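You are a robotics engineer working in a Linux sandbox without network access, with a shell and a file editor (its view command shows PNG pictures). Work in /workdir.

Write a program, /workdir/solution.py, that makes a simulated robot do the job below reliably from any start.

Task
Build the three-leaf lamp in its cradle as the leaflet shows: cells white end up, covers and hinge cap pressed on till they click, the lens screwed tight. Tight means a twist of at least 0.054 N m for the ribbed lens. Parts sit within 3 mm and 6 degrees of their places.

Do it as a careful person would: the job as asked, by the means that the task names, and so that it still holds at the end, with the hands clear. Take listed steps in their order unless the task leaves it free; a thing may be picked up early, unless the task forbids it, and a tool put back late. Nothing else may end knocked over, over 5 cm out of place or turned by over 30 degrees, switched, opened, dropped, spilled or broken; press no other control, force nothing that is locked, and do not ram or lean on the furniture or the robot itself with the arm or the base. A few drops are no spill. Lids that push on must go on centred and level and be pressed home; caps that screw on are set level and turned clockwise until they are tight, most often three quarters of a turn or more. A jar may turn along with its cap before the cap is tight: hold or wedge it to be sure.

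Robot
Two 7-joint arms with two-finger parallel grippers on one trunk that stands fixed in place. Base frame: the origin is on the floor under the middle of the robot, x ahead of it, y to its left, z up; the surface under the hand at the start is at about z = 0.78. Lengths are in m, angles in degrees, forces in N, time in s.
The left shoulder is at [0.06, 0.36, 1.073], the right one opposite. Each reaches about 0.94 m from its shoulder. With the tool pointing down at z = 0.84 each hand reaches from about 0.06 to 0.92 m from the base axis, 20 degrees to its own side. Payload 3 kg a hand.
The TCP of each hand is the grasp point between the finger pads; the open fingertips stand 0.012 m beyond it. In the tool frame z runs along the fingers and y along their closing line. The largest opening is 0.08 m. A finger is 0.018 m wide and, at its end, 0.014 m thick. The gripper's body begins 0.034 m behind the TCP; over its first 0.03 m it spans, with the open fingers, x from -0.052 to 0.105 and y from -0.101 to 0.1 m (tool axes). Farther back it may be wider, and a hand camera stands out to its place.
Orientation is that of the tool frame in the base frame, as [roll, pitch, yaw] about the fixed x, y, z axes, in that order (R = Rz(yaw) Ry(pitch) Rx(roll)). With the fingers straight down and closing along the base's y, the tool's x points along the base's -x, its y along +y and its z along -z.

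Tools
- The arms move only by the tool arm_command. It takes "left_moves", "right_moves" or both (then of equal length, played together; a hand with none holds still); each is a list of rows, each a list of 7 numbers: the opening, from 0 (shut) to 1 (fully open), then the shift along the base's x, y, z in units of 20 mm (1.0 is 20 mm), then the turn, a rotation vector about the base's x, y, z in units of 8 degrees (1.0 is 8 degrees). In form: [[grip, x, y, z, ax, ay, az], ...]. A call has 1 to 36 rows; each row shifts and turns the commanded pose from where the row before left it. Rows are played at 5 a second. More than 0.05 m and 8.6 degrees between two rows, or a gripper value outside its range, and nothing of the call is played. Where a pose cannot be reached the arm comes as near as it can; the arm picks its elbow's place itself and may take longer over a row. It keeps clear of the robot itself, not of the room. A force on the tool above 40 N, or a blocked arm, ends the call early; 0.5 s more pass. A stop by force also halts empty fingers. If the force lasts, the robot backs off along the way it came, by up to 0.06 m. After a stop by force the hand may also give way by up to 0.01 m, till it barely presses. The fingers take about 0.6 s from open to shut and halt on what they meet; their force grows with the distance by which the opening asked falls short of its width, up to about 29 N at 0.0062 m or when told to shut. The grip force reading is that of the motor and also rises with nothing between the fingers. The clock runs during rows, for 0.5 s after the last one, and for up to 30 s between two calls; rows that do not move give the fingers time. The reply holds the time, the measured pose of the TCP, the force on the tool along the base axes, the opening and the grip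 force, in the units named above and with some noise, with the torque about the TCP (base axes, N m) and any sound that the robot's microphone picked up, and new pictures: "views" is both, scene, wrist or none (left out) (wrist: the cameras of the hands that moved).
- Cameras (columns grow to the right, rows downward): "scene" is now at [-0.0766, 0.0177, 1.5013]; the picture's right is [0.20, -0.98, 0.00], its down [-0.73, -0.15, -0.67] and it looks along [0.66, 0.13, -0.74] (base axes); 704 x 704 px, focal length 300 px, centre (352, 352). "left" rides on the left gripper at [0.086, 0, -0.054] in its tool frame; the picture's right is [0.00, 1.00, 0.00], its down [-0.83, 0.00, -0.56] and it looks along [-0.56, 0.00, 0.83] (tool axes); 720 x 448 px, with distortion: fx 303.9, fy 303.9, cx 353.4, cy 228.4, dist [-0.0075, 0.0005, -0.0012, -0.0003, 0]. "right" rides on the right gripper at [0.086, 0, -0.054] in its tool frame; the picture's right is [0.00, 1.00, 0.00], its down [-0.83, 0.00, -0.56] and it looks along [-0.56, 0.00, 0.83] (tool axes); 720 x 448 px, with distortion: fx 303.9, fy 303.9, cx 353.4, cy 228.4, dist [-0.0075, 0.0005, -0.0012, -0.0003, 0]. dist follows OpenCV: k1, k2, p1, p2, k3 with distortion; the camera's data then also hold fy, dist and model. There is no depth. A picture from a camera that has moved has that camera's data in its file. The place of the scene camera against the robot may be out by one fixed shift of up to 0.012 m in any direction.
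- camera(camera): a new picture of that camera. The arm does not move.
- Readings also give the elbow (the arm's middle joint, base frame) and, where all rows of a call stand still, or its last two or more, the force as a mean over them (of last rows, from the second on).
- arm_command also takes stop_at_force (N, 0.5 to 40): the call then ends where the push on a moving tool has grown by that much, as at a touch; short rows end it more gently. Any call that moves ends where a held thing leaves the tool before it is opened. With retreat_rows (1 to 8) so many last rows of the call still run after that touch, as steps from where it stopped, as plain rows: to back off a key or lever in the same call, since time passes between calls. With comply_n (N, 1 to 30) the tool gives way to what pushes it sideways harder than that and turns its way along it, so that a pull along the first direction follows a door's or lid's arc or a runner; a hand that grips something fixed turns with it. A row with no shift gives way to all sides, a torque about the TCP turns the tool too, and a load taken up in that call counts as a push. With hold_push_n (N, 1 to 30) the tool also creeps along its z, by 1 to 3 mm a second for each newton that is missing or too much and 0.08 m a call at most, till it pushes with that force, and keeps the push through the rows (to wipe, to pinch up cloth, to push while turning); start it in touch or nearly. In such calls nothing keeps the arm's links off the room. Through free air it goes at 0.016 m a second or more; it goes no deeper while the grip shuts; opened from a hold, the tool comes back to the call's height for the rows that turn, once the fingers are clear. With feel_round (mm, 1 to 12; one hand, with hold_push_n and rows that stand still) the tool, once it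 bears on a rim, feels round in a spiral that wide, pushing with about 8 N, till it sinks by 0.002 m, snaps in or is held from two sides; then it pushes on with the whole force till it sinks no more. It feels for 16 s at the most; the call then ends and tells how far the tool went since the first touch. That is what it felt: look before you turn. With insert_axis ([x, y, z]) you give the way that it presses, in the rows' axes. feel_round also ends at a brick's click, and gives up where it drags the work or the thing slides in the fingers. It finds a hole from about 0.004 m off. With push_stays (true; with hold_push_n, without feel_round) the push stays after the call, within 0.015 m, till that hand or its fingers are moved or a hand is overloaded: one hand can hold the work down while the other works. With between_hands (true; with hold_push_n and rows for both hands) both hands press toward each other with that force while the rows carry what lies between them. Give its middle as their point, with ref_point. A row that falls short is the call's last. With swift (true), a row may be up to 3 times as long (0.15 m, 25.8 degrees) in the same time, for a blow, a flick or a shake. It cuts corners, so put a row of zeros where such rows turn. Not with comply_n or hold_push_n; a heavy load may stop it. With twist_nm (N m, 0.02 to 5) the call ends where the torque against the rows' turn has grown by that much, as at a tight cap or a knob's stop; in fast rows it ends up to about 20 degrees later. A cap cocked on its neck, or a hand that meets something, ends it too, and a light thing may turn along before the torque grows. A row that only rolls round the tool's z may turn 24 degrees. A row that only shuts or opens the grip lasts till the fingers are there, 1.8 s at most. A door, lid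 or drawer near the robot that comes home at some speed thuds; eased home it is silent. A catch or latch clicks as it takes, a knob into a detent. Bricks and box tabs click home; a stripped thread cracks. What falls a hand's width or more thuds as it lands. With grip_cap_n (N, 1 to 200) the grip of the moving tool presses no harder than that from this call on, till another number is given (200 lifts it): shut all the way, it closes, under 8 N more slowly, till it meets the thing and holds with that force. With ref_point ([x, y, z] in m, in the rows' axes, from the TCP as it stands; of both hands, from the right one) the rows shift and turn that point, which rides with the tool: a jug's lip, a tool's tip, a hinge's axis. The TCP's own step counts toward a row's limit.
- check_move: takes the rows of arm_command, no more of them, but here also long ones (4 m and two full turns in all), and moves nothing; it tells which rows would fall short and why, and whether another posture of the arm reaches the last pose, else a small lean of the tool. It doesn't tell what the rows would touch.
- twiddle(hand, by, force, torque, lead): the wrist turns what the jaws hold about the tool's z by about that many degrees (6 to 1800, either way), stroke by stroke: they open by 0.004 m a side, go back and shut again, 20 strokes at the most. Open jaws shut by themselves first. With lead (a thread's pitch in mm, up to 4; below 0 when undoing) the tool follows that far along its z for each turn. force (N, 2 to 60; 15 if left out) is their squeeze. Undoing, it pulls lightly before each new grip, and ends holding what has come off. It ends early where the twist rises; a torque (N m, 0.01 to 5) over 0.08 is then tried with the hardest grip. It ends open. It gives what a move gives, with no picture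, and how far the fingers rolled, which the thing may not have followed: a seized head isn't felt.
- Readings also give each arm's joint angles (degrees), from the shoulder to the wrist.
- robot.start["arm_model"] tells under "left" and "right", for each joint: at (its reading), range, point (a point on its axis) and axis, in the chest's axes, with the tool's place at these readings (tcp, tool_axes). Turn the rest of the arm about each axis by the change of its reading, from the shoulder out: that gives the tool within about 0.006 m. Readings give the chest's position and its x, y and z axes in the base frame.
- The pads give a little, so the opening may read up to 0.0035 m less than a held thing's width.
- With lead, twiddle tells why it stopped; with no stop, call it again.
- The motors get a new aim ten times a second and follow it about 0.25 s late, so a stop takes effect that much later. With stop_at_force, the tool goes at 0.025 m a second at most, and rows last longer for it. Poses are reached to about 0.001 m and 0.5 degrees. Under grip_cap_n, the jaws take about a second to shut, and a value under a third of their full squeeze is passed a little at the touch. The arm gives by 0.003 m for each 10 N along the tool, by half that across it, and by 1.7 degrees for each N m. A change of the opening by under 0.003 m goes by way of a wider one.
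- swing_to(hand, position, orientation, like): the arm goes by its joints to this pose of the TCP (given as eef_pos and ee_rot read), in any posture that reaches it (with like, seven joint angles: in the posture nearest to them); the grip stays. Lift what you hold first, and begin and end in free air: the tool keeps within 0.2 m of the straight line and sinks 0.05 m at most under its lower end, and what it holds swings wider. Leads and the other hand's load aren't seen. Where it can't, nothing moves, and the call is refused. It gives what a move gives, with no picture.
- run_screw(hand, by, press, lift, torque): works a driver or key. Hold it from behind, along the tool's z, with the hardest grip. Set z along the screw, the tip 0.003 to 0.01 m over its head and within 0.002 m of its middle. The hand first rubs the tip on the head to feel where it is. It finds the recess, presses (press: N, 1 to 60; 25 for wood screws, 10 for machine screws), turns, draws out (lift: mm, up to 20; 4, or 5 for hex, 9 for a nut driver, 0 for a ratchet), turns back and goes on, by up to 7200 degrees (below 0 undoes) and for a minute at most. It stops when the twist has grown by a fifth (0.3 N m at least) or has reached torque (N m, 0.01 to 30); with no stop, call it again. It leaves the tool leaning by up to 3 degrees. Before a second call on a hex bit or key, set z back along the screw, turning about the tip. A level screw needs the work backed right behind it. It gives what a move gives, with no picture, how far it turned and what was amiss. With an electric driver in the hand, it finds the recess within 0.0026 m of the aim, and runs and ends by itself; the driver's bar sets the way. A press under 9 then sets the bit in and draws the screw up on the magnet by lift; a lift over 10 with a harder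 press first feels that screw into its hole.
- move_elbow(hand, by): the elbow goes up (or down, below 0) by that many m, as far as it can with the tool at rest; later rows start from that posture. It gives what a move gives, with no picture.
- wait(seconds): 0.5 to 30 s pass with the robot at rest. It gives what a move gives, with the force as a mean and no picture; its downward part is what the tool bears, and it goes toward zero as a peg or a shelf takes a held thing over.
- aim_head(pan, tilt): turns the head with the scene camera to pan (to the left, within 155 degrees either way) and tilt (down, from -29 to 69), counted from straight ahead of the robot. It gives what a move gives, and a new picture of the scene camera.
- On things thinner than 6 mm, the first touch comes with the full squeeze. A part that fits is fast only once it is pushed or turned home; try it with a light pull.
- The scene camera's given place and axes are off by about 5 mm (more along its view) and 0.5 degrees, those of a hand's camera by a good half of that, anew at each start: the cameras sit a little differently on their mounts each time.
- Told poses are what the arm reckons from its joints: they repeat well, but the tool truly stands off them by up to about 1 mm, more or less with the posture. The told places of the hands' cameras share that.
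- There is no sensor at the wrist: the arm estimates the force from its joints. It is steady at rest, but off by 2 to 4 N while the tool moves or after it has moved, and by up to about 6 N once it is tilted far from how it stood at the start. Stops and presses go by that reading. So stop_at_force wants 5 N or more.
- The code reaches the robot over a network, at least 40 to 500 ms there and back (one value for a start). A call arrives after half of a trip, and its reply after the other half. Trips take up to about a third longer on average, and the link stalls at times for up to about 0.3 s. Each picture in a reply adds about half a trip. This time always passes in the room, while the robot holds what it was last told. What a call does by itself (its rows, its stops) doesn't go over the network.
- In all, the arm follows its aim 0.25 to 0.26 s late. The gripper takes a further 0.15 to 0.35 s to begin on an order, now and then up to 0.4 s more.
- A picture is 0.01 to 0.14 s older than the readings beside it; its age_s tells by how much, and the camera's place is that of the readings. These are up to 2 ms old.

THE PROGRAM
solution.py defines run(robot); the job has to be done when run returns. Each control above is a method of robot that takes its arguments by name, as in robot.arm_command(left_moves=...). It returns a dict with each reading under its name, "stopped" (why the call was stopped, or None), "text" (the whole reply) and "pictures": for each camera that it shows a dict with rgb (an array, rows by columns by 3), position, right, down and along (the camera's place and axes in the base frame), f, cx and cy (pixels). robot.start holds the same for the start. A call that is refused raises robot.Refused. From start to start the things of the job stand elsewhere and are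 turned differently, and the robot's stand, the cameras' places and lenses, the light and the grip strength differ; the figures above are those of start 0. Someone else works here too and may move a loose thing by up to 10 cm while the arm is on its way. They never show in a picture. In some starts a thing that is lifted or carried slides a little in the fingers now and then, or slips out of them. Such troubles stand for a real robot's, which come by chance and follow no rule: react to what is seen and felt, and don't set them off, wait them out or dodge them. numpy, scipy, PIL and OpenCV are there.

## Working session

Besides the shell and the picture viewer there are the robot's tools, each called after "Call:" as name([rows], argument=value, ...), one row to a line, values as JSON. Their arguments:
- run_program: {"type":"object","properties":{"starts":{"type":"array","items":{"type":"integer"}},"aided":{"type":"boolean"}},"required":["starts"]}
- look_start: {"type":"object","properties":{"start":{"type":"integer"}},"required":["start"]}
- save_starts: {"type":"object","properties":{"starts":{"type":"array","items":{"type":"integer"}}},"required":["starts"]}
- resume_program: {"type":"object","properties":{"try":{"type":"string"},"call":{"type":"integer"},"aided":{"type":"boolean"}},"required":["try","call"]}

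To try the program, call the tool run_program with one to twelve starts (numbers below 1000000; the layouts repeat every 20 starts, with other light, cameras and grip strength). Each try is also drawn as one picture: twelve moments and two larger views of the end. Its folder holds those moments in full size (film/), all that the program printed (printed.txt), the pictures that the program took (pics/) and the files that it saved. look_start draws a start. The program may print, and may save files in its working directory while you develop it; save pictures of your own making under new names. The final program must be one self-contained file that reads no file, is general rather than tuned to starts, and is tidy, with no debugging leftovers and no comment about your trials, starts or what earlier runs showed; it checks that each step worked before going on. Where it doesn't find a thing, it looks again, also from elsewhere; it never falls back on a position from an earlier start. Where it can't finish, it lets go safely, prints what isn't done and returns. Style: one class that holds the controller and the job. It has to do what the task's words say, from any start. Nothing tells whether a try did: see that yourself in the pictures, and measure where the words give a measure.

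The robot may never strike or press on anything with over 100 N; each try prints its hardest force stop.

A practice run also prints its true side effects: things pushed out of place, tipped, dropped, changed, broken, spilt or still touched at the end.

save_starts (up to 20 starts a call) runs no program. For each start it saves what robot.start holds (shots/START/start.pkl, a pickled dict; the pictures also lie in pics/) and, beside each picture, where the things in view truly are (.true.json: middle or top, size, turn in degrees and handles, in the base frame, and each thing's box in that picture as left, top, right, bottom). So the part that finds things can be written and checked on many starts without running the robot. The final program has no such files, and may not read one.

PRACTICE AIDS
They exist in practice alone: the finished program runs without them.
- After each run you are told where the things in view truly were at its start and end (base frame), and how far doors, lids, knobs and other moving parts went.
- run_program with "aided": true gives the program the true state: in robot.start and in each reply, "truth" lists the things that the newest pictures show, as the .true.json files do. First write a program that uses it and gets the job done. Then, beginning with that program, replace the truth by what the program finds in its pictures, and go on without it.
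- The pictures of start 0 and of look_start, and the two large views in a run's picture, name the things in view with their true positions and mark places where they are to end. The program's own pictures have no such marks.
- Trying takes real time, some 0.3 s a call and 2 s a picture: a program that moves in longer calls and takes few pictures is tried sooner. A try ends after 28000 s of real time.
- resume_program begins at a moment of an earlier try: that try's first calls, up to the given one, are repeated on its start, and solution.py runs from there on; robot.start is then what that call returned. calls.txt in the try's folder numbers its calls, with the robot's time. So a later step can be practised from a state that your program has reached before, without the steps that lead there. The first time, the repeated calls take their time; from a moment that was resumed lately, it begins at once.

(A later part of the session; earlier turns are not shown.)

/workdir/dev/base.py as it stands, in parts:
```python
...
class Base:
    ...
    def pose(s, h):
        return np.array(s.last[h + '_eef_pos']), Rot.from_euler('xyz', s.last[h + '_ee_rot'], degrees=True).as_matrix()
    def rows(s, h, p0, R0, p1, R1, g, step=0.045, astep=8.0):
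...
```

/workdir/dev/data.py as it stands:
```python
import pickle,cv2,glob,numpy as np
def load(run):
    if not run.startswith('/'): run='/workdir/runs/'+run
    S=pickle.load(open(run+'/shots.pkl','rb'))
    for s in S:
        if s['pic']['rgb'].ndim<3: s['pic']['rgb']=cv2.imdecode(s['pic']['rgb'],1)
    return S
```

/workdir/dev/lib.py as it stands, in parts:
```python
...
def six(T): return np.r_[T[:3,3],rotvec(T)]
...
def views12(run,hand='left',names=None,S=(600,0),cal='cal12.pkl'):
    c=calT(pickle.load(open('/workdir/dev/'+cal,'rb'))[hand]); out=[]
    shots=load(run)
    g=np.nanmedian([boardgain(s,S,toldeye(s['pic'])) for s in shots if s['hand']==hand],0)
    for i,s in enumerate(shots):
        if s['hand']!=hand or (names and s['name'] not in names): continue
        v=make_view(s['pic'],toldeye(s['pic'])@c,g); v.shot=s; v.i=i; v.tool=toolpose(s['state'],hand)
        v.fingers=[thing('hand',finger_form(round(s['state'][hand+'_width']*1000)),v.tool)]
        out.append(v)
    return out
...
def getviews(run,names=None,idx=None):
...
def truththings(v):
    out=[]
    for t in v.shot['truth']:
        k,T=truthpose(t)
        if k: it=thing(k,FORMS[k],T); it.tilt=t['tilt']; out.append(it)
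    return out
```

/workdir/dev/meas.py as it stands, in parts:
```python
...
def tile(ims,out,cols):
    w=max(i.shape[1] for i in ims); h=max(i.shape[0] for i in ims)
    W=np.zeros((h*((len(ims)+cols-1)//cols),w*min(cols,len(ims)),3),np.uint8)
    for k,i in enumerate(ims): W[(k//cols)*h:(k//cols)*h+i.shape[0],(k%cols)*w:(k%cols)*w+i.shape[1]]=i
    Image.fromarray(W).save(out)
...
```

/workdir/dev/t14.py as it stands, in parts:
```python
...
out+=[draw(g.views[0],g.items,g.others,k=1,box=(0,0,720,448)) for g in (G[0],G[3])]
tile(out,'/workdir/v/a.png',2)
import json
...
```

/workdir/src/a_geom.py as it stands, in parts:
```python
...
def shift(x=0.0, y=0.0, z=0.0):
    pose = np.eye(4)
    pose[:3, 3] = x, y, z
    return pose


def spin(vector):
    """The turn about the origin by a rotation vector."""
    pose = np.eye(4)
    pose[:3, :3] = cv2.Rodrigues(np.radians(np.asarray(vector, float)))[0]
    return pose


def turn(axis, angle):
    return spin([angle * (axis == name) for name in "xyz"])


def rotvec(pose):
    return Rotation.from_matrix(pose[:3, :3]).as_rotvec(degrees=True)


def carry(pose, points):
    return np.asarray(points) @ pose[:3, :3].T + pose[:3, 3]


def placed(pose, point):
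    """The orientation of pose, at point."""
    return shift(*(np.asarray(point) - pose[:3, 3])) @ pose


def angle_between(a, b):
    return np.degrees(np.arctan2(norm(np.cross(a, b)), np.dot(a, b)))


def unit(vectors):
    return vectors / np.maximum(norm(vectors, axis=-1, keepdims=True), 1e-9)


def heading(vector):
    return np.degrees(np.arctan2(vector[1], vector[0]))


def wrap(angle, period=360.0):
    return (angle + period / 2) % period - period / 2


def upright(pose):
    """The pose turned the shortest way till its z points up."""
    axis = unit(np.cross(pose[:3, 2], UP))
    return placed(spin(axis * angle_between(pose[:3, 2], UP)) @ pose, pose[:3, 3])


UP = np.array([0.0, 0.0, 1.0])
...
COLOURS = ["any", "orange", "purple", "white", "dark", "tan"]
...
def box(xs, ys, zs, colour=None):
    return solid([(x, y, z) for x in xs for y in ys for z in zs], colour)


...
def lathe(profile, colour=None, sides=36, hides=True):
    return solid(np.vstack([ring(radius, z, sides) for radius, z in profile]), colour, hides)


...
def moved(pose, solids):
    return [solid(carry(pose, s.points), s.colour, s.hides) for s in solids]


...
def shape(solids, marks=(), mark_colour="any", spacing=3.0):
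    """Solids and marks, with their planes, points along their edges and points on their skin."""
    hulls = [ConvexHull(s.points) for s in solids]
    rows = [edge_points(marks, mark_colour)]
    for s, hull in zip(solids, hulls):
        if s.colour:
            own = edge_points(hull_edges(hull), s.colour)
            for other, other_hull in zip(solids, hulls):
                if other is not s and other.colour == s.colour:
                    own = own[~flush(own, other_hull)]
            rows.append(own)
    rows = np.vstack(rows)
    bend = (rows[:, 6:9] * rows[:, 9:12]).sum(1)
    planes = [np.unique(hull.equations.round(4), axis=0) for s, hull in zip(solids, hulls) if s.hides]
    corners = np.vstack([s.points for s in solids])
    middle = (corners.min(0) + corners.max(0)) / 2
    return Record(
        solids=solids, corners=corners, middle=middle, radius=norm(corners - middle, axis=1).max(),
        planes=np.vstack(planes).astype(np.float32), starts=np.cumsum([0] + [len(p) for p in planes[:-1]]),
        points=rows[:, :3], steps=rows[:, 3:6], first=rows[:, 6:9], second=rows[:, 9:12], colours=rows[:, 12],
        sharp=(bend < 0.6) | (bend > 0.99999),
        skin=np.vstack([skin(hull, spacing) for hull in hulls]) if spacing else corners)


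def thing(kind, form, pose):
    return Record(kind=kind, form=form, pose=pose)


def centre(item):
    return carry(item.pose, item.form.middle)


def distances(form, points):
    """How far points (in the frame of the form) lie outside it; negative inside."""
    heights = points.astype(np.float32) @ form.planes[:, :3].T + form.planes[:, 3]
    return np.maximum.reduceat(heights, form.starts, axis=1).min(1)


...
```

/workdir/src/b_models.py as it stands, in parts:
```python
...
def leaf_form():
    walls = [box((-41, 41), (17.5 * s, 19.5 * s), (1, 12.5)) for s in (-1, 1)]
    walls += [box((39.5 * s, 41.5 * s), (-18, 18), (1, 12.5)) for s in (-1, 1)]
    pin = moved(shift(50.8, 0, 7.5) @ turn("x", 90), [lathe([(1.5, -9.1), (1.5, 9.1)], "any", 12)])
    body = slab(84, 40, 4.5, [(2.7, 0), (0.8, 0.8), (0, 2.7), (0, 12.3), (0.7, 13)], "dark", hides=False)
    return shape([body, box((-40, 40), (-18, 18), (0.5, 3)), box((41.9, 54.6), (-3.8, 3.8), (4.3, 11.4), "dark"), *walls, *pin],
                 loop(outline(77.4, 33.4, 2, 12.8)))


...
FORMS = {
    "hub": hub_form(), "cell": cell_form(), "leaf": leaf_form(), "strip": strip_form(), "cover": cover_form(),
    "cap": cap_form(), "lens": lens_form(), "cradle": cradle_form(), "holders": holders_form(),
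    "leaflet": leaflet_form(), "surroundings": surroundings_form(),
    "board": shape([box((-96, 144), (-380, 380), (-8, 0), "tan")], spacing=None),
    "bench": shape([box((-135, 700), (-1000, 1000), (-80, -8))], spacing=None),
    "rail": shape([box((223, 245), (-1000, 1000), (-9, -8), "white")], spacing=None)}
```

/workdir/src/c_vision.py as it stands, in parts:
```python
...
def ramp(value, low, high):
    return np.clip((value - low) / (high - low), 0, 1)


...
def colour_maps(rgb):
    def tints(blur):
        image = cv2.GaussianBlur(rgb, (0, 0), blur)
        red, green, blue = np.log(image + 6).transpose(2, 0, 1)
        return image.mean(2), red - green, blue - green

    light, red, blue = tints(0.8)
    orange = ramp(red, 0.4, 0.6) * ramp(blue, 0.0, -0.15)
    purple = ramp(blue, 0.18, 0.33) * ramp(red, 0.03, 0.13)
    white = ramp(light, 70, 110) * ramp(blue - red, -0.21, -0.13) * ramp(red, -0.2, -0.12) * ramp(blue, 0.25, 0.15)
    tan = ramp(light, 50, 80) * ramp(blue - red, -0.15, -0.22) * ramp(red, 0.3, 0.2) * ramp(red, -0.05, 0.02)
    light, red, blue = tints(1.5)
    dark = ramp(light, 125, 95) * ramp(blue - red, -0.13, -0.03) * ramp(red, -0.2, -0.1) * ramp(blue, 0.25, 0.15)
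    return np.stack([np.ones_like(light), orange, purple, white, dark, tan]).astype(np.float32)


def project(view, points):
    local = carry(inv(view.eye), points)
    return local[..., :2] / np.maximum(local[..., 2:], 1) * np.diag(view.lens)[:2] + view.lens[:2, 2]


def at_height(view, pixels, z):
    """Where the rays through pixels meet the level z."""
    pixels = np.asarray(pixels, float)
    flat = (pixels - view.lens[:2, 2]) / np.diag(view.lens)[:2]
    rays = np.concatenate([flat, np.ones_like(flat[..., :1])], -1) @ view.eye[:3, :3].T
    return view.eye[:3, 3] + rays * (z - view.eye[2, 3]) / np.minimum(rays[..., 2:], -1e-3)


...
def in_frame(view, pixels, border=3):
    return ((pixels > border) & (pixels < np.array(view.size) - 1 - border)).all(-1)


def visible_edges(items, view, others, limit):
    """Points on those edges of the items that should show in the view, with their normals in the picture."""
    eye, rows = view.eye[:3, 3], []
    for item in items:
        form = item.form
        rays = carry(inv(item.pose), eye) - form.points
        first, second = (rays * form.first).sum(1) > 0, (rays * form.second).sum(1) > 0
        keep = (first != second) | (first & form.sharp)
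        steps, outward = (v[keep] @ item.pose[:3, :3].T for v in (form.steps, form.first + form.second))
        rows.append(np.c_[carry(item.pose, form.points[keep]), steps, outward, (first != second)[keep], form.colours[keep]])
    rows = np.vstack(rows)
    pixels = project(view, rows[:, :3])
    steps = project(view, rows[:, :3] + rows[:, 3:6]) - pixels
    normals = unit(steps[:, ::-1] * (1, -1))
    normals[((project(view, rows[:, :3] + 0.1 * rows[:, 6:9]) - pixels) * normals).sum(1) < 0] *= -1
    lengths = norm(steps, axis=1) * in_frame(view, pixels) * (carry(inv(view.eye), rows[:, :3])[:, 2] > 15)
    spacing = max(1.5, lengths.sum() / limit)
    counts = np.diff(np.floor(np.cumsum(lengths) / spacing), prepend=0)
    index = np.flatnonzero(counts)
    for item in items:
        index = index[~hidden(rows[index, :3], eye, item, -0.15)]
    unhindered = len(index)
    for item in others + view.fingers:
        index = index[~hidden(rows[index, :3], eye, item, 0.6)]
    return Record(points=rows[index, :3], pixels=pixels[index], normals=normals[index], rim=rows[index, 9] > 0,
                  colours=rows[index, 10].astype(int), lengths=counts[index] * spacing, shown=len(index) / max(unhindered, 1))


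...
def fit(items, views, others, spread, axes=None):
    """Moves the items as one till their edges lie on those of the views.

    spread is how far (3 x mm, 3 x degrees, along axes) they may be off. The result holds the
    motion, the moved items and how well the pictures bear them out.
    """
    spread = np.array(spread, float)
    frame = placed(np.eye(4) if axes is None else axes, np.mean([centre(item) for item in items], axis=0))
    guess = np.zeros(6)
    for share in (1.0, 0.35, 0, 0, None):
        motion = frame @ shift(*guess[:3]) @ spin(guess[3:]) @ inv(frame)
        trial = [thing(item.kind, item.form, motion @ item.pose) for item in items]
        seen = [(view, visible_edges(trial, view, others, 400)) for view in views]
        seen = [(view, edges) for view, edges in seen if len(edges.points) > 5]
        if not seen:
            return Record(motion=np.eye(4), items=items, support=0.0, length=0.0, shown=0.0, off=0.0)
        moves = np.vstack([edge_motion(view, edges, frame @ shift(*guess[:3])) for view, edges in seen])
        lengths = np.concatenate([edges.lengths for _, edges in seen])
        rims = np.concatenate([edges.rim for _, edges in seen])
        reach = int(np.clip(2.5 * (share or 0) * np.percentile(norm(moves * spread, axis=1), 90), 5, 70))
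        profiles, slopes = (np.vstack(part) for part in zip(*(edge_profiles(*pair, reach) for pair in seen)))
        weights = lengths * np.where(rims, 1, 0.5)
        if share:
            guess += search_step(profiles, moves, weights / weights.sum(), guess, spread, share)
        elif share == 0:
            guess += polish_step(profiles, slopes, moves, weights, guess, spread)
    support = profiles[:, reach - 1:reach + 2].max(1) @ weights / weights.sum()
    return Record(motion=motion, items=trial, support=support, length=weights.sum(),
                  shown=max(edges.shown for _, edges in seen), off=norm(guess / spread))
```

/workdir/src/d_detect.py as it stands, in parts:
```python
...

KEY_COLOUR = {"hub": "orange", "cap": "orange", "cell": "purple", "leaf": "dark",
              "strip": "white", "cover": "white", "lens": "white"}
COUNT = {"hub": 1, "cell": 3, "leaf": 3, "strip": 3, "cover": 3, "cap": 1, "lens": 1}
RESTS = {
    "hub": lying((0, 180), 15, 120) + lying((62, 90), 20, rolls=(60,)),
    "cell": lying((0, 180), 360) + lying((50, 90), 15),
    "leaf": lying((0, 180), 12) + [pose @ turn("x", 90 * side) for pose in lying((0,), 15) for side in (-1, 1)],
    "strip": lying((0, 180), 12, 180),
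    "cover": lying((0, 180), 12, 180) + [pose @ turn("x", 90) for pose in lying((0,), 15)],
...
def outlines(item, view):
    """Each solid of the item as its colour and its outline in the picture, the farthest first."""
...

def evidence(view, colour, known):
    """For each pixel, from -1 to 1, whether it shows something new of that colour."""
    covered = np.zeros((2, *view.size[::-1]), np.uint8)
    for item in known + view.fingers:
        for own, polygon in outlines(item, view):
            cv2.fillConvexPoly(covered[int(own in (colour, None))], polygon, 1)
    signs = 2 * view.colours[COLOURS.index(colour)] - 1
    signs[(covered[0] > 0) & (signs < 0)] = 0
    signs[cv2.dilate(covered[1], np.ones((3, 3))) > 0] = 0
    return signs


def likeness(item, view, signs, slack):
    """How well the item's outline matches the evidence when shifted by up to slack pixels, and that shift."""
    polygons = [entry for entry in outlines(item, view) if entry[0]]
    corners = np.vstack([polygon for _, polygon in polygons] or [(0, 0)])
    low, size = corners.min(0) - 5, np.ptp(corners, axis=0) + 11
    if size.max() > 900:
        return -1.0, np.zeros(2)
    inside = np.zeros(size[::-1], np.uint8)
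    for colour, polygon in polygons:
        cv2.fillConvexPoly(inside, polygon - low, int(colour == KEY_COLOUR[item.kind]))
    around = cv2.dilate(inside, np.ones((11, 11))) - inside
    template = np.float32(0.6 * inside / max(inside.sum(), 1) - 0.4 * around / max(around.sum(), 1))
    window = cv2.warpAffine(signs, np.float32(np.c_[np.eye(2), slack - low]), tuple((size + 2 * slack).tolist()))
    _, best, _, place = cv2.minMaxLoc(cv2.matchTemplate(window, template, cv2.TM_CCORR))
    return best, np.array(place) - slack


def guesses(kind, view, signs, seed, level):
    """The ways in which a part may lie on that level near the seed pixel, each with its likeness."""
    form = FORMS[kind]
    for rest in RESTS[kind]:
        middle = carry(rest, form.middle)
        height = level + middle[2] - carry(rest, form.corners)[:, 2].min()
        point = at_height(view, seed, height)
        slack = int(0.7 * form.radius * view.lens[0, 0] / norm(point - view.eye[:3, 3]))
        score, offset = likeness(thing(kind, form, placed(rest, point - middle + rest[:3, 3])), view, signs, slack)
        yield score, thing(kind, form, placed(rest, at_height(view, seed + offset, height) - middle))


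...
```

```bash
cd /workdir; python - <<'E'
s=open('src/c_vision.py').read()
s=s.replace('''support=0.0, length=0.0, shown=0.0, off=0.0)''','''support=0.0, detail=0.0, length=0.0, shown=0.0, off=0.0)''')
a=s.index('    support = profiles[:, reach - 1')
s=s[:a]+'''    hits = profiles[:, reach - 1:reach + 2].max(1) * lengths
    return Record(motion=motion, items=trial, support=hits[rims].sum() / (lengths[rims].sum() + 10),
                  detail=(hits - 0.2 * lengths)[~rims].sum() / lengths.sum(), length=weights.sum(),
                  shown=max(edges.shown for _, edges in seen), off=norm(guess / spread))
'''
open('src/c_vision.py','w').write(s)
s=open('src/a_geom.py').read()
s=s.replace("    middle = (corners.min(0) + corners.max(0)) / 2\n","    middle = (corners.min(0) + corners.max(0)) / 2 * (0, 0, 1)\n")
s=s.replace("solids=solids, corners=corners, middle=middle,","solids=solids, corners=corners, low=corners.min(0), high=corners.max(0), middle=middle,\n       ")
open('src/a_geom.py','w').write(s)
s=open('src/d_detect.py').read()
a=s.index('def evidence')
s=s[:a]+'''def evidence(view, colour, known):
    """For each pixel, from -1 to 1, whether it shows something new of that colour; 0 where that can't be told."""
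    covered = np.zeros((2, *view.size[::-1]), np.uint8)
    for item in known + view.fingers:
        for own, polygon in outlines(item, view):
            cv2.fillConvexPoly(covered[int(own == colour or item.kind == "fingers")], polygon, 1)
    signs = 2 * view.colours[COLOURS.index(colour)] - 1
    signs[(covered[0] > 0) & (signs < 0)] = 0
    signs[cv2.dilate(covered[1], np.ones((3, 3))) > 0] = 0
    return signs


def template(item, view):
    """Weights for the pixels on and around the item, high where its colour belongs, and their top left corner."""
    polygons = [entry for entry in outlines(item, view) if entry[0]]
    corners = np.vstack([polygon for _, polygon in polygons] or [(0, 0)])
    low, size = corners.min(0) - 5, np.minimum(np.ptp(corners, axis=0) + 11, 700)
    zones = np.zeros(size[::-1], np.uint8)
    for colour, polygon in polygons:
        cv2.fillConvexPoly(zones, polygon - low, 1 if colour == KEY_COLOUR[item.kind] else 2)
    zones[(cv2.dilate(zones, np.ones((11, 11))) > 0) & (zones == 0)] = 3
    areas = np.bincount(zones.ravel(), minlength=4)
    weights = np.array([0, 0.55, -0.15 * min(areas[2] / 30, 1), -0.35])
    return np.float32(weights / abs(weights).sum() / np.maximum(areas, 1))[zones], low


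def cut_out(image, low, shape):
    return cv2.warpAffine(image, np.float32(np.c_[np.eye(2), -low]), (int(shape[1]), int(shape[0])))


def guesses(kind, view, signs, seed, level):
    """The ways in which a part may lie on that level near the seed pixel, each with how well its outline matches."""
    form = FORMS[kind]
    for rest in RESTS[kind]:
        middle = carry(rest, form.middle)
        height = level + middle[2] - carry(rest, form.corners)[:, 2].min()
        point = at_height(view, seed, height)
        slack = int(0.7 * form.radius * view.lens[0, 0] / max(norm(point - view.eye[:3, 3]), 100))
        weights, low = template(thing(kind, form, placed(rest, point - middle)), view)
        window = cut_out(signs, low - slack, np.add(weights.shape, 2 * slack))
        _, score, _, offset = cv2.minMaxLoc(cv2.matchTemplate(window, weights, cv2.TM_CCORR))
        yield score + 0.06 * rest[2, 2], thing(kind, form, placed(rest, at_height(view, np.add(seed, offset) - slack, height) - middle))


def judged(item, views, signs, known, spread=(4, 4, 5, 8, 8, 8)):
    """The item fitted to the views, with a merit up to about 1 for how its edges and its colour match."""
    result = fit([item], views, known, spread)
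    item, match, told = result.items[0], 0.0, 0.15
    for view, own in zip(views, signs):
        weights, low = template(item, view)
        window = cut_out(own, low, weights.shape)
        match, told = match + (weights * window).sum(), told + abs(weights[window != 0]).sum()
    item.merit = np.sqrt(result.support * max(match / told, 0)) + 0.4 * result.detail + 0.03 * item.pose[2, 2]
    return item


def find_parts(views, colour, kinds, known, levels):
    """The parts of these kinds, all of one colour, that the views show beside the known things.

    levels(view, pixel) gives the heights on which a part may lie there.
    """
    found, signs = [], [evidence(view, colour, known) for view in views]
    for index, view in enumerate(views):
        open_area = cv2.GaussianBlur(signs[index], (0, 0), 2) > 0.3
        seeds = cv2.distanceTransform(np.uint8(open_area), cv2.DIST_L2, 3)
        while seeds.max() > (2 if colour == "purple" else 5):
            _, width, _, seed = cv2.minMaxLoc(seeds)
            cv2.circle(seeds, seed, int(10 + 1.5 * width), 0, -1)
            options = sorted((option for level in levels(view, seed) for kind in kinds
                              for option in guesses(kind, view, signs[index], seed, level)), key=lambda option: -option[0])
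            rivals = []
            for score, item in options:
                alike = [rival for rival in rivals if rival.kind == item.kind and abs(rival.pose[2, 2] - item.pose[2, 2]) < 0.3]
                if score > max(0.3, options[0][0] - 0.2) and len(alike) < 3:
                    rivals.append(judged(item, views, signs, known + found))
            best = max(rivals, key=lambda item: item.merit, default=None)
            if best and best.merit > 0.45:
                found.append(best)
                signs = [evidence(other, colour, known + found) for other in views]
                seeds[signs[index] == 0] = 0
    return found
'''
open('src/d_detect.py','w').write(s)
s=open('dev/lib.py').read()
s=s.replace("thing('hand',","thing('fingers',")
open('dev/lib.py','w').write(s)
E
cd dev; cat > t16.py <<'E'
from lib import *
import time
def station(v):
    C=v.cradle.pose
    return [thing(k,FORMS[k],C) for k in('cradle','holders','rail','surroundings')]
for run in sys.argv[1:]:
    A=getviews('012_start'+run,names=['survey','cradle']); V=[v for v in A if v.shot['name']=='survey']
    C=V[0].cradle.pose
    f=fit([thing('leaflet',FORMS['leaflet'],C@shift(172,20,-8))],V,[V[0].cradle],(12,40,.3,.05,.05,2))
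    print(run,'leaflet',six(inv(C)@f.items[0].pose),'%.2f'%f.support)
    def levels(view,seed):
        p=carry(inv(C),at_height(view,seed,C[2,3]+10))
        if not(-140<p[0]<300 and -570<p[1]<700): return []
        return [C[2,3]-(0 if -110<p[0]<160 and abs(p[1])<395 else 8)]
    known=station(V[0])+f.items; found=[]; t0=time.time()
    for c in('orange','purple','dark','white'):
        found+=find_parts(V,c,[k for k in KEY_COLOUR if KEY_COLOUR[k]==c],known+found,levels)
    T=[]
    for v in V+[Record(shot=load('012_start'+run)[0])]:
        T+=[t for t in truththings(v) if all(norm(centre(t)-centre(o))>3 for o in T)]
    s=''
    for it in found:
        tt=min(T,key=lambda t:norm(centre(t)-centre(it))); d=norm(centre(tt)-centre(it)); tilt=angle_between(it.pose[:3,2],UP)
        yaw=wrap(heading(it.pose[:3,0])-heading(tt.pose[:3,0]),{'hub':120,'leaf':360,'strip':180,'cover':180}.get(it.kind,1e-3))
        bad=tt.kind!=it.kind or d>8 or abs(tilt-tt.tilt)>9 or abs(yaw)>8
        if d<15: tt.hit=1
        if bad: s+=f" !!{it.kind}({tt.kind[:2]} m{it.merit:.2f} d{d:.0f} t{tilt:.0f}/{tt.tilt:.0f} y{yaw:.0f} @%d,%d,%d)"%tuple(carry(inv(C),centre(it)))
        else: s+=f" {it.kind[:2]}{it.merit*100:.0f}/{d:.0f}"
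    for t in T:
        if not hasattr(t,'hit'): s+=f' MISS {t.kind}@%d,%d,%d'%tuple(carry(inv(C),centre(t)))
    print('  ',len(found),'%.1fs'%(time.time()-t0),s)
E
python t16.py 23 28 20 24 37 39
```

```text
23 leaflet [179.77   0.83  -7.35  -0.    -0.03   0.07] 0.74
   16 9.4s  hu83/1 ca78/1 ce60/1 !!cell(ce m0.56 d9 t46/47 y0 @164,4,19) ce61/2 le90/1 le80/6 le81/4 !!lens(le m0.82 d8 t179/0 y-0 @90,-91,5) !!strip(st m0.98 d3 t180/0 y0 @-54,-204,9) !!strip(st m0.98 d3 t179/0 y0 @23,-204,9) !!cover(le m0.70 d410 t1/9 y-89 @319,719,0) !!strip(st m0.98 d3 t179/0 y0 @101,-204,9) co89/1 co96/1 co96/1
28 leaflet [180.92   0.77  -7.68  -0.    -0.03   0.02] 0.73
   18 9.7s  hu87/1 ca82/1 ce86/2 ce72/2 ce66/2 le90/1 le76/2 le71/3 !!leaf(le m0.45 d101 t7/0 y-39 @258,-340,0) st98/1 !!strip(st m0.98 d3 t180/0 y0 @23,-204,9) !!cover(le m0.70 d343 t7/0 y86 @320,720,-1) !!strip(st m0.79 d16 t178/0 y-0 @107,-213,0) !!lens(le m0.82 d8 t177/0 y0 @197,-260,-3) co95/1 co95/1 co95/2 st101/0
20 leaflet [174.6    3.7   -7.35   0.    -0.04   0.64] 0.76
   18 8.2s  hu87/3 ca80/2 ce67/2 ce59/2 ce57/1 le94/1 !!leaf(le m0.83 d1 t16/7 y179 @23,401,2) le77/3 le66/5 !!leaf(co m0.58 d95 t9/0 y-149 @239,-351,0) !!lens(le m0.81 d8 t180/0 y0 @91,-91,5) st97/1 !!strip(st m0.98 d3 t179/0 y0 @23,-204,9) !!cover(hu m0.72 d395 t5/0 y-42 @316,727,0) co91/2 !!strip(st m0.98 d3 t179/0 y0 @101,-204,9) co94/3 co94/2
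24 leaflet [171.91 -23.88  -7.71  -0.01  -0.02  -0.34] 0.72
   23 10.1s  hu83/2 ca79/2 ce69/2 ce66/2 ce50/1 le88/1 !!leaf(le m0.78 d2 t9/0 y-0 @62,438,-2) le72/4 !!leaf(co m0.66 d124 t16/13 y175 @257,-340,0) !!cover(ce m0.75 d104 t92/0 y-0 @-138,106,11) !!cover(ce m0.92 d92 t89/0 y0 @-139,202,11) !!cover(le m0.93 d76 t88/13 y-16 @-139,292,10) !!cover(le m0.78 d89 t93/13 y-16 @-139,439,11) st98/1 co94/3 !!strip(st m0.99 d4 t179/0 y0 @23,-204,9) !!cover(le m0.73 d382 t5/0 y-4 @313,725,0) !!strip(st m0.99 d3 t180/0 y-0 @101,-204,9) !!cover(st m0.77 d139 t92/0 y0 @-138,-94,12) !!cover(ce m0.83 d180 t88/0 y-0 @-138,0,12) le92/1 co97/1 co95/1
37 leaflet [179.64  -0.23  -7.57   0.    -0.03   0.01] 0.76
   17 10.4s  hu86/1 ca79/1 ce81/2 ce65/2 ce50/1 le87/1 !!leaf(le m0.77 d3 t9/0 y-180 @79,443,-2) !!leaf(le m0.80 d3 t4/0 y-179 @208,348,-2) !!leaf(co m0.46 d173 t5/7 y-67 @261,-337,-1) co91/2 !!lens(le m0.79 d8 t180/0 y0 @90,-92,5) st99/1 !!strip(st m0.98 d3 t179/0 y0 @22,-204,9) !!cover(le m0.76 d364 t3/0 y-11 @312,725,-1) !!strip(st m0.99 d4 t179/0 y-0 @100,-204,9) co96/1 co94/1
39 leaflet [180.99   0.57  -7.68  -0.    -0.03   0.01] 0.72
   17 10.7s  ca74/1 !!hub(hu m0.68 d10 t90/90 y-30 @220,269,22) ce73/2 ce65/2 !!cell(ce m0.45 d4 t172/0 y0 @-48,247,26) le85/1 !!leaf(le m0.62 d19 t89/0 y-0 @14,318,22) le75/1 st97/1 co86/4 !!lens(st m0.55 d114 t80/0 y0 @-42,-92,24) !!strip(st m0.98 d3 t179/0 y0 @23,-206,9) !!lens(le m0.72 d8 t180/0 y-0 @91,-92,5) !!strip(st m0.73 d17 t176/0 y3 @107,-217,1) co86/2 co95/2 !!strip(st m0.60 d15 t2/0 y1 @110,-198,2) MISS leaf@23,321,6
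```

```bash
cd /workdir; python - <<'E'
s=open('src/a_geom.py').read()
s=s.replace("        sharp=(bend < 0.6) | (bend > 0.99999),\n","        sharp=(bend < 0.6) | (bend > 0.99999), main=np.bincount(rows[:, 12].astype(int), minlength=1).argmax(),\n")
s+='''

def clearance(points, things, enough):
    """How far the points stay from the things, up to enough; negative where they reach in."""
    for item in things:
        local = carry(inv(item.pose), points)
        local = local[((local > item.form.low - enough) & (local < item.form.high + enough)).all(1)]
        if len(local):
            enough = min(enough, float(distances(item.form, local).min()))
    return enough
'''
s=s.replace("""    for item in things:
        local = carry(inv(item.pose), points)
        local = local[((local > item.form.low - enough) & (local < item.form.high + enough)).all(1)]
        if len(local):
            enough = min(enough, float(distances(item.form, local).min()))
    return enough
""","""    least = enough
    for item in things:
        local = carry(inv(item.pose), points)
        local = local[((local > item.form.low - enough) & (local < item.form.high + enough)).all(1)]
        if len(local):
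            least = min(least, float(distances(item.form, local).min()))
    return least
""")
open('src/a_geom.py','w').write(s)
s=open('src/c_vision.py').read()
s=s.replace("(first != second)[keep], form.colours[keep]])","rim[keep], form.colours[keep]])")
s=s.replace("        keep = (first != second) | (first & form.sharp)\n","        keep = (first != second) | (first & form.sharp)\n        rim = (first != second) & (form.colours == form.main)\n")
s=s.replace("weights = lengths * np.where(rims, 1, 0.5)","weights = lengths * np.where(rims, 1, 0.6)")
open('src/c_vision.py','w').write(s)
s=open('src/b_models.py').read()
s=s.replace('''"rail": shape([box((223, 245), (-1000, 1000), (-9, -8), "white")], spacing=None)}''','''"rails": shape([box(xs, (-1000, 1000), (-9, -8), "white") for xs in ((-150, -131), (223, 245))], spacing=None)}''')
open('src/b_models.py','w').write(s)
s=open('src/d_detect.py').read()
s=s.replace('''def judged(item, views, signs, known, spread=(4, 4, 5, 8, 8, 8)):
    """The item fitted to the views, with a merit up to about 1 for how its edges and its colour match."""
    result = fit([item], views, known, spread)''','''def judged(item, views, signs, known, spread=(4, 4, 5, 8, 8, 8)):
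    """The item fitted to the views, with a merit up to about 1 for how its edges and colour match and how it rests."""
    result = fit([item], views, known, spread)''')
s=s.replace('''    item.merit = np.sqrt(result.support * max(match / told, 0)) + 0.4 * result.detail + 0.03 * item.pose[2, 2]
''','''    points = carry(item.pose, item.form.skin)
    sunk = -clearance(points, [other for other in known if other.kind in GROUND], 0)
    unrest = max(sunk, clearance(points, known, 20))
    item.merit = (np.sqrt(result.support * max(match / told, 0)) + 0.4 * result.detail + 0.03 * item.pose[2, 2]
                  - 0.025 * max(unrest - 2, 0))
''')
s=s.replace('COUNT = ','GROUND = ("bench", "board", "leaflet", "surroundings")\nCOUNT = ')
s=s.replace('''    for item in known + view.fingers:
        for own, polygon in outlines(item, view):''','''    for item in standing(known) + view.fingers:
        for own, polygon in outlines(item, view):''')
open('src/d_detect.py','w').write(s)
s=open('src/c_vision.py').read()
s=s.replace('''def visible_edges(''','''def standing(things):
    """Those things that can hide others."""
    return [item for item in things if item.kind not in ("bench", "board")]


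def visible_edges(''')
s=s.replace("    for item in others + view.fingers:\n","    for item in standing(others) + view.fingers:\n")
open('src/c_vision.py','w').write(s)
s=open('src/a_geom.py').read()
s=s.replace("(corners.min(0) + corners.max(0)) / 2 * (0, 0, 1)","(corners.min(0) + corners.max(0)) / 2 * (0, 0, 1)")
open('src/a_geom.py','w').write(s)
E
cd dev; sed -i "s/for k in('cradle','holders','rail','surroundings')/for k in('cradle','holders','rails','surroundings','board','bench')/" t16.py; python t16.py 23 28 20 24 37 39
```

```text
23 leaflet [179.83   0.5   -7.41  -0.01  -0.03   0.06] 0.74
   16 9.9s  hu83/1 ca79/1 ce65/1 !!cell(ce m0.55 d9 t46/47 y0 @164,4,19) ce65/2 le92/1 le74/7 le80/3 le79/1 !!strip(st m0.98 d3 t180/0 y0 @-54,-204,9) !!strip(st m0.98 d3 t179/0 y0 @23,-204,9) !!strip(le m0.49 d407 t175/9 y79 @309,722,-5) !!strip(st m0.89 d9 t173/0 y-5 @104,-205,4) co89/1 co96/1 co96/1
28 leaflet [180.96   0.79  -7.72  -0.    -0.03   0.03] 0.73
   16 11.1s  hu88/1 ca82/1 ce90/2 ce76/2 ce70/2 le92/1 le73/3 le71/4 st102/0 st101/0 !!strip(le m0.52 d347 t179/0 y-74 @307,732,-5) !!strip(st m1.00 d4 t180/0 y0 @102,-204,8) le74/1 co95/1 co95/1 co95/2
20 leaflet [174.7    3.93  -7.46   0.    -0.04   0.64] 0.75
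   17 9.3s  hu87/3 ca80/2 ce70/2 ce62/2 ce59/1 !!leaf(le m0.95 d1 t0/0 y-180 @-82,407,-1) !!leaf(le m0.76 d1 t16/7 y179 @23,401,2) le73/2 !!leaf(le m0.59 d12 t9/7 y2 @23,411,-3) le77/1 st101/1 !!strip(st m0.98 d3 t179/0 y0 @23,-204,9) !!strip(hu m0.52 d399 t179/0 y-32 @305,733,-4) co91/2 !!strip(st m0.78 d15 t178/0 y-0 @107,-213,1) co94/3 co94/2
24 leaflet [171.87 -24.26  -7.65  -0.01  -0.02  -0.34] 0.74
   15 8.4s  hu83/2 ca79/1 ce72/2 ce67/2 ce51/1 le87/1 !!leaf(le m0.75 d2 t9/0 y-0 @62,438,-2) le74/3 st102/1 co94/3 st100/0 !!strip(st m0.99 d3 t180/0 y-0 @101,-204,9) le92/1 co97/1 co95/1
37 leaflet [179.61  -0.12  -7.52  -0.    -0.03   0.  ] 0.76
   16 8.4s  hu86/1 ca80/2 ce84/1 ce68/2 ce52/1 le88/1 le75/4 !!leaf(le m0.82 d4 t3/0 y180 @207,348,-1) co94/2 !!lens(le m0.75 d8 t180/0 y0 @90,-92,5) st102/1 !!strip(st m0.98 d3 t179/0 y0 @22,-204,9) !!strip(le m0.47 d365 t179/0 y-14 @308,730,-5) !!strip(st m0.99 d4 t179/0 y-0 @100,-204,8) co96/1 co94/1
39 leaflet [180.86   0.29  -7.53  -0.    -0.04   0.01] 0.72
   17 10.9s  ca75/1 !!hub(hu m0.72 d10 t90/90 y-30 @220,269,22) ce76/2 ce68/2 ce58/2 le85/1 !!leaf(le m0.64 d14 t89/0 y0 @16,321,18) le76/3 st101/1 co86/4 !!lens(st m0.52 d114 t80/0 y0 @-42,-92,24) !!strip(st m0.98 d3 t179/0 y0 @23,-206,9) le68/1 !!strip(st m0.76 d17 t178/0 y-0 @107,-215,0) co82/1 co95/2 !!strip(st m0.54 d13 t1/0 y-0 @108,-199,3)
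```

```bash
cd /workdir; python - <<'E'
s=open('src/d_detect.py').read()
s=s.replace('''def judged(item, views, signs, known, spread=(4, 4, 5, 8, 8, 8)):''','''def judged(item, views, signs, known, axes):''')
s=s.replace("fit([item], views, known, spread)","fit([item], views, known, (3, 3, 9, 7, 7, 7), axes)")
s=s.replace("judged(item, views, signs, known + found))","judged(item, views, signs, known + found, facing(centre(item) - view.eye[:3, 3])))")
open('src/d_detect.py','w').write(s)
s=open('src/a_geom.py').read()
a=s.index('def upright'); b=s.index('UP = ')
s=s[:a]+'''def facing(direction):
    """The shortest turn that takes z to the direction."""
    return spin(unit(np.cross(UP, direction)) * angle_between(UP, direction))


'''+s[b:]
open('src/a_geom.py','w').write(s)
E
cd dev; python t16.py 23 28 20 24 37 39; cat > t17.py <<'E'
from lib import *
out=[]
for run,pts in (('39',[(23,321,6),(220,269,22),(102,-204,10)]),('20',[(23,401,2),(-82,407,0)])):
    V=getviews('012_start'+run,names=['survey'])
    for p in pts:
        P=carry(V[0].cradle.pose,p)
        for v in V:
            uv=project(v,P).astype(int)
            if in_frame(v,uv,30) and len(out)%2==0 or (in_frame(v,uv,30) and v.hand==lasth):
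                lasth=v.hand; out.append(cv2.resize(np.clip(cut_out(v.rgb,uv-60,(120,120))*1.4,0,255).astype(np.uint8),None,fx=3,fy=3,interpolation=cv2.INTER_CUBIC))
                if len(out)%2==0: break
tile(out,'/workdir/v/a.png',5)
E
python t17.py
```

```text
23 leaflet [179.83   0.5   -7.41  -0.01  -0.03   0.06] 0.74
   16 9.6s  hu83/1 ca79/1 ce65/1 ce83/2 ce63/2 le92/1 le77/5 le80/4 le79/1 !!strip(st m0.97 d3 t180/0 y0 @-54,-204,9) st99/0 !!strip(le m0.54 d413 t179/9 y-77 @308,730,-7) !!strip(st m0.99 d3 t179/0 y0 @101,-204,9) co89/1 co96/1 co96/1
28 leaflet [180.96   0.79  -7.72  -0.    -0.03   0.03] 0.73
   16 10.3s  hu87/1 ca82/1 ce89/2 ce76/2 ce69/2 le91/1 le74/3 le75/5 st101/1 st101/0 !!strip(le m0.54 d349 t179/0 y-75 @307,734,-5) st100/0 le74/1 co95/1 co95/1 co95/2
20 leaflet [174.7    3.93  -7.46   0.    -0.04   0.64] 0.75
   16 8.3s  hu87/3 ca81/2 ce70/2 ce61/2 ce60/1 !!leaf(le m0.95 d1 t0/0 y-180 @-82,407,-1) !!leaf(le m0.78 d1 t15/7 y179 @23,401,2) !!leaf(le m0.73 d1 t5/0 y-180 @101,322,5) le78/1 st101/1 st98/1 !!strip(hu m0.50 d398 t179/0 y-30 @306,732,-5) co91/2 !!strip(st m0.98 d3 t179/0 y0 @101,-204,9) co94/3 co94/2
24 leaflet [171.87 -24.26  -7.65  -0.01  -0.02  -0.34] 0.74
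   16 8.6s  hu83/2 ca79/2 ce72/2 ce67/2 ce51/1 !!leaf(le m0.88 d1 t10/13 y-179 @-103,358,5) !!leaf(le m0.75 d2 t9/0 y-0 @62,438,-2) !!leaf(le m0.74 d3 t7/6 y180 @175,351,2) st102/1 co94/3 st100/1 !!strip(le m0.46 d382 t177/0 y34 @303,733,-5) !!strip(st m0.99 d3 t180/0 y0 @101,-204,9) le92/1 co97/1 co95/1
37 leaflet [179.61  -0.12  -7.52  -0.    -0.03   0.  ] 0.76
   16 8.4s  hu86/1 ca80/1 ce84/1 ce67/2 ce52/1 le88/1 le77/5 !!leaf(le m0.81 d4 t3/0 y-180 @207,347,-1) co94/2 !!lens(le m0.75 d8 t180/0 y-0 @90,-92,5) st102/1 st101/1 !!strip(le m0.46 d365 t179/0 y-13 @308,730,-5) !!strip(st m0.99 d4 t179/0 y-0 @100,-204,9) co96/1 co94/2
39 leaflet [180.86   0.29  -7.53  -0.    -0.04   0.01] 0.72
   16 10.4s  ca75/1 !!hub(hu m0.72 d10 t90/90 y-30 @220,269,22) ce75/2 ce68/2 ce58/2 le85/1 !!leaf(le m0.63 d19 t91/0 y-179 @13,315,21) le76/3 st101/1 co86/4 !!lens(st m0.52 d122 t80/0 y-0 @-37,-84,28) st100/1 le68/1 !!strip(st m0.98 d3 t180/0 y0 @101,-205,9) co83/1 co95/2 MISS leaf@23,321,6
```

View /workdir/v/a.png

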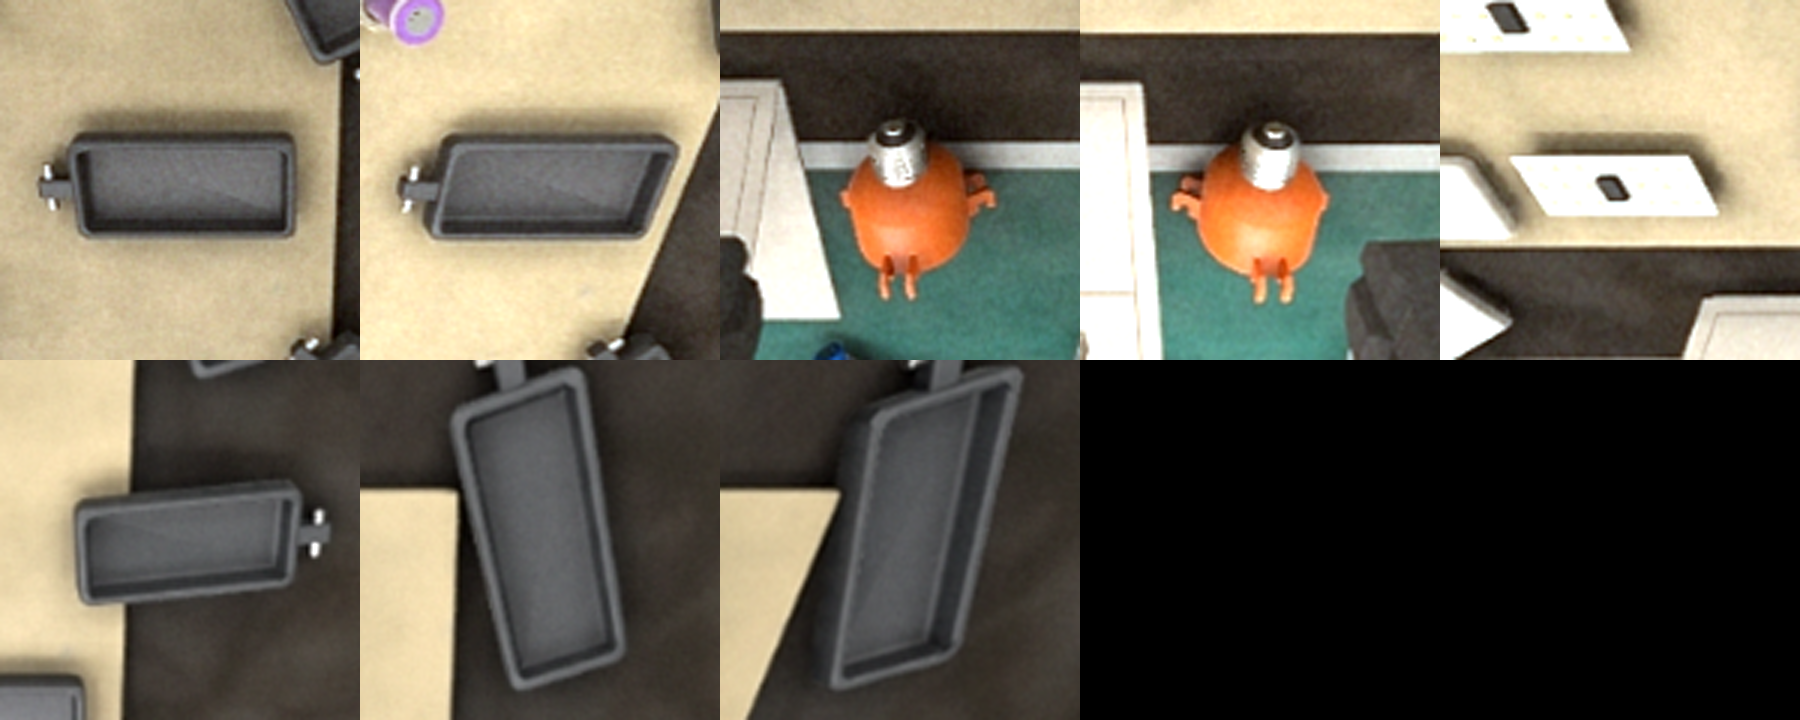

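```bash
cd /workdir; python - <<'E'
s=open('src/d_detect.py').read()
a=s.index('def template'); b=s.index('def cut_out')
s=s[:a]+'''def template(item, view):
    """The item as it would show: its top left corner, a colour for each pixel, and weights for its key colour."""
    polygons = [entry for entry in outlines(item, view) if entry[0]]
    corners = np.vstack([polygon for _, polygon in polygons] or [(0, 0)])
    low, size = corners.min(0) - 5, np.minimum(np.ptp(corners, axis=0) + 11, 700)
    colours = np.zeros(size[::-1], np.uint8)
    for colour, polygon in polygons:
        cv2.fillConvexPoly(colours, polygon - low, COLOURS.index(colour))
    inside = np.uint8(colours == item.form.main)
    around = cv2.dilate(inside, np.ones((11, 11))) - inside
    return low, colours, np.float32(0.6 * inside / max(inside.sum(), 1) - 0.4 * around / max(around.sum(), 1))


'''+s[b:]
s=s.replace("        weights, low = template(thing(","        low, _, weights = template(thing(")
a=s.index('def judged'); b=s.index('    points = carry(item.pose, item.form.skin)')
s=s[:a]+'''def judged(item, views, signs, known, axes):
    """The item fitted to the views, with a merit up to about 1 for how its edges and colours match and how it rests."""
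    result = fit([item], views, known, (3, 3, 9, 7, 7, 7), axes)
    item, match, told, spots = result.items[0], 0.0, 0.15, []
    for view, own in zip(views, signs):
        low, colours, weights = template(item, view)
        window = cut_out(own, low, weights.shape)
        match, told = match + (weights * window).sum(), told + abs(weights[window != 0]).sum()
        for colour in set(np.unique(colours)) - {0, item.form.main}:
            spots += list(cut_out(view.colours[colour], low, weights.shape)[(colours == colour) & (window != 0)] - 0.3)
'''+s[b:]
s=s.replace("+ 0.4 * result.detail + 0.03 * item.pose[2, 2]\n                  -","+ 0.4 * result.detail + 0.25 * sum(spots) / (len(spots) + 15)\n                  + 0.03 * item.pose[2, 2] -")
s=s.replace('''                alike = [rival for rival in rivals if rival.kind == item.kind and abs(rival.pose[2, 2] - item.pose[2, 2]) < 0.3]
                if score > max(0.3, options[0][0] - 0.2) and len(alike) < 3:
''','''                tried = [norm(rotvec(inv(rival.pose) @ item.pose)) for rival in rivals if rival.kind == item.kind]
                if score < max(0.25, options[0][0] - 0.25):
                    break
                if len(tried) < 7 and min(tried, default=180) > 25:
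''')
s=s.replace('''KEY_COLOUR = {"hub": "orange", "cap": "orange", "cell": "purple", "leaf": "dark",
              "strip": "white", "cover": "white", "lens": "white"}
''','')
open('src/d_detect.py','w').write(s)
s=open('src/b_models.py').read()
s=s.replace('[lathe([(1.5, -9.1), (1.5, 9.1)], "any", 12)])','[lathe([(1.5, -9.1), (1.5, 9.1)], "white", 12)])')
s=s.replace('''    pin = moved(shift(50.8, 0, 7.5) @ turn("x", 90), [lathe([(1.5, -9.1), (1.5, 9.1)], "white", 12)])''','''    pin = moved(shift(50.8, 0, 7.5) @ turn("x", 90), [lathe([(1.5, 3.8 * s), (1.5, 9.1 * s)], "white", 12) for s in (-1, 1)])''')
open('src/b_models.py','w').write(s)
s=open('src/c_vision.py').read()
s=s.replace("dark = ramp(light, 125, 95)","dark = ramp(light, 150, 115)")
open('src/c_vision.py','w').write(s)
E
cd dev; sed -i "s/\[k for k in KEY_COLOUR if KEY_COLOUR\[k\]==c\]/[k for k in COUNT if COLOURS[FORMS[k].main]==c]/" t16.py; python -c "
from lib import *
print({k:COLOURS[f.main] for k,f in FORMS.items()})"; python t16.py 23 28 20 24 37 39
```

```text
{'hub': 'orange', 'cell': 'purple', 'leaf': 'dark', 'strip': 'white', 'cover': 'white', 'cap': 'orange', 'lens': 'white', 'cradle': 'tan', 'holders': 'tan', 'leaflet': 'white', 'surroundings': 'any', 'board': 'tan', 'bench': 'any', 'rails': 'white'}
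23 leaflet [179.83   0.5   -7.41  -0.01  -0.03   0.06] 0.74
   18 10.3s  hu82/1 ca89/1 ce75/1 ce84/2 ce71/2 le99/1 le84/3 le91/4 !!leaf(le m0.47 d95 t7/0 y-90 @64,0,12) !!leaf(co m0.46 d73 t11/18 y-166 @236,-340,1) le79/1 st116/1 st111/0 !!strip(le m0.48 d412 t8/9 y69 @314,725,-6) st109/1 co89/2 co96/1 co96/1
28 leaflet [180.96   0.79  -7.72  -0.    -0.03   0.03] 0.73
   18 11.9s  hu87/1 ca92/1 ce104/2 ce88/2 ce77/2 le99/1 le82/3 !!leaf(le m0.76 d7 t164/0 y-1 @151,422,4) !!leaf(le m0.46 d99 t10/0 y-120 @237,-350,1) !!leaf(ca m0.55 d97 t2/0 y-90 @77,0,12) st116/1 st114/0 !!strip(le m0.53 d349 t179/0 y-75 @307,734,-5) !!strip(st m1.00 d3 t180/0 y0 @102,-204,9) le75/1 co95/2 co95/1 co94/2
20 leaflet [174.7    3.93  -7.46   0.    -0.04   0.64] 0.75
   19 10.9s  hu86/3 ca90/2 ce80/2 ce70/2 ce65/2 le107/1 le88/1 le75/2 !!leaf(le m0.46 d96 t0/0 y-90 @66,0,13) !!leaf(co m0.50 d89 t92/0 y35 @224,-350,17) le78/1 st116/1 st111/1 !!strip(hu m0.55 d399 t4/0 y-78 @314,731,-5) co92/3 !!strip(st m0.98 d3 t179/0 y0 @101,-204,9) co94/3 co94/2 !!strip(hu m0.47 d33 t176/0 y-36 @217,363,3)
24 leaflet [171.87 -24.26  -7.65  -0.01  -0.02  -0.34] 0.74
   19 10.1s  hu82/2 ca90/2 ce83/2 ce78/2 ce59/1 le100/1 !!leaf(le m0.90 d2 t9/0 y-0 @62,438,-2) le76/2 !!leaf(ca m0.51 d101 t6/0 y-90 @61,0,12) !!leaf(co m0.48 d91 t89/13 y102 @225,-352,14) st118/1 co94/3 st114/1 !!strip(le m0.47 d366 t10/0 y-42 @297,718,-3) !!strip(st m0.73 d19 t4/0 y-1 @110,-217,0) le92/1 co97/1 co95/1 st106/1
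37 leaflet [179.61  -0.12  -7.52  -0.    -0.03   0.  ] 0.76
   19 12.4s  hu86/1 ca89/1 ce84/1 ce76/2 ce59/1 le101/1 !!leaf(le m0.85 d3 t179/0 y0 @81,443,0) le85/4 !!leaf(le m0.60 d94 t2/0 y-90 @76,0,12) !!leaf(co m0.53 d134 t92/7 y-162 @224,-351,15) co94/2 !!lens(le m0.75 d8 t180/0 y-0 @90,-92,5) st117/1 st115/1 !!strip(le m0.54 d361 t180/0 y-23 @307,726,-5) !!strip(st m0.79 d14 t2/0 y-0 @107,-214,3) co96/1 co94/2 st106/1
39 leaflet [180.86   0.29  -7.53  -0.    -0.04   0.01] 0.72
   16 12.0s  ca80/1 !!hub(hu m0.70 d10 t90/90 y-30 @220,269,22) ce86/2 ce77/2 ce64/2 le96/1 !!leaf(le m0.62 d1 t17/0 y0 @23,321,6) le69/3 st109/1 co86/4 !!lens(st m0.52 d122 t80/0 y-0 @-37,-84,28) st110/1 le68/1 st108/1 co83/1 co95/2
```

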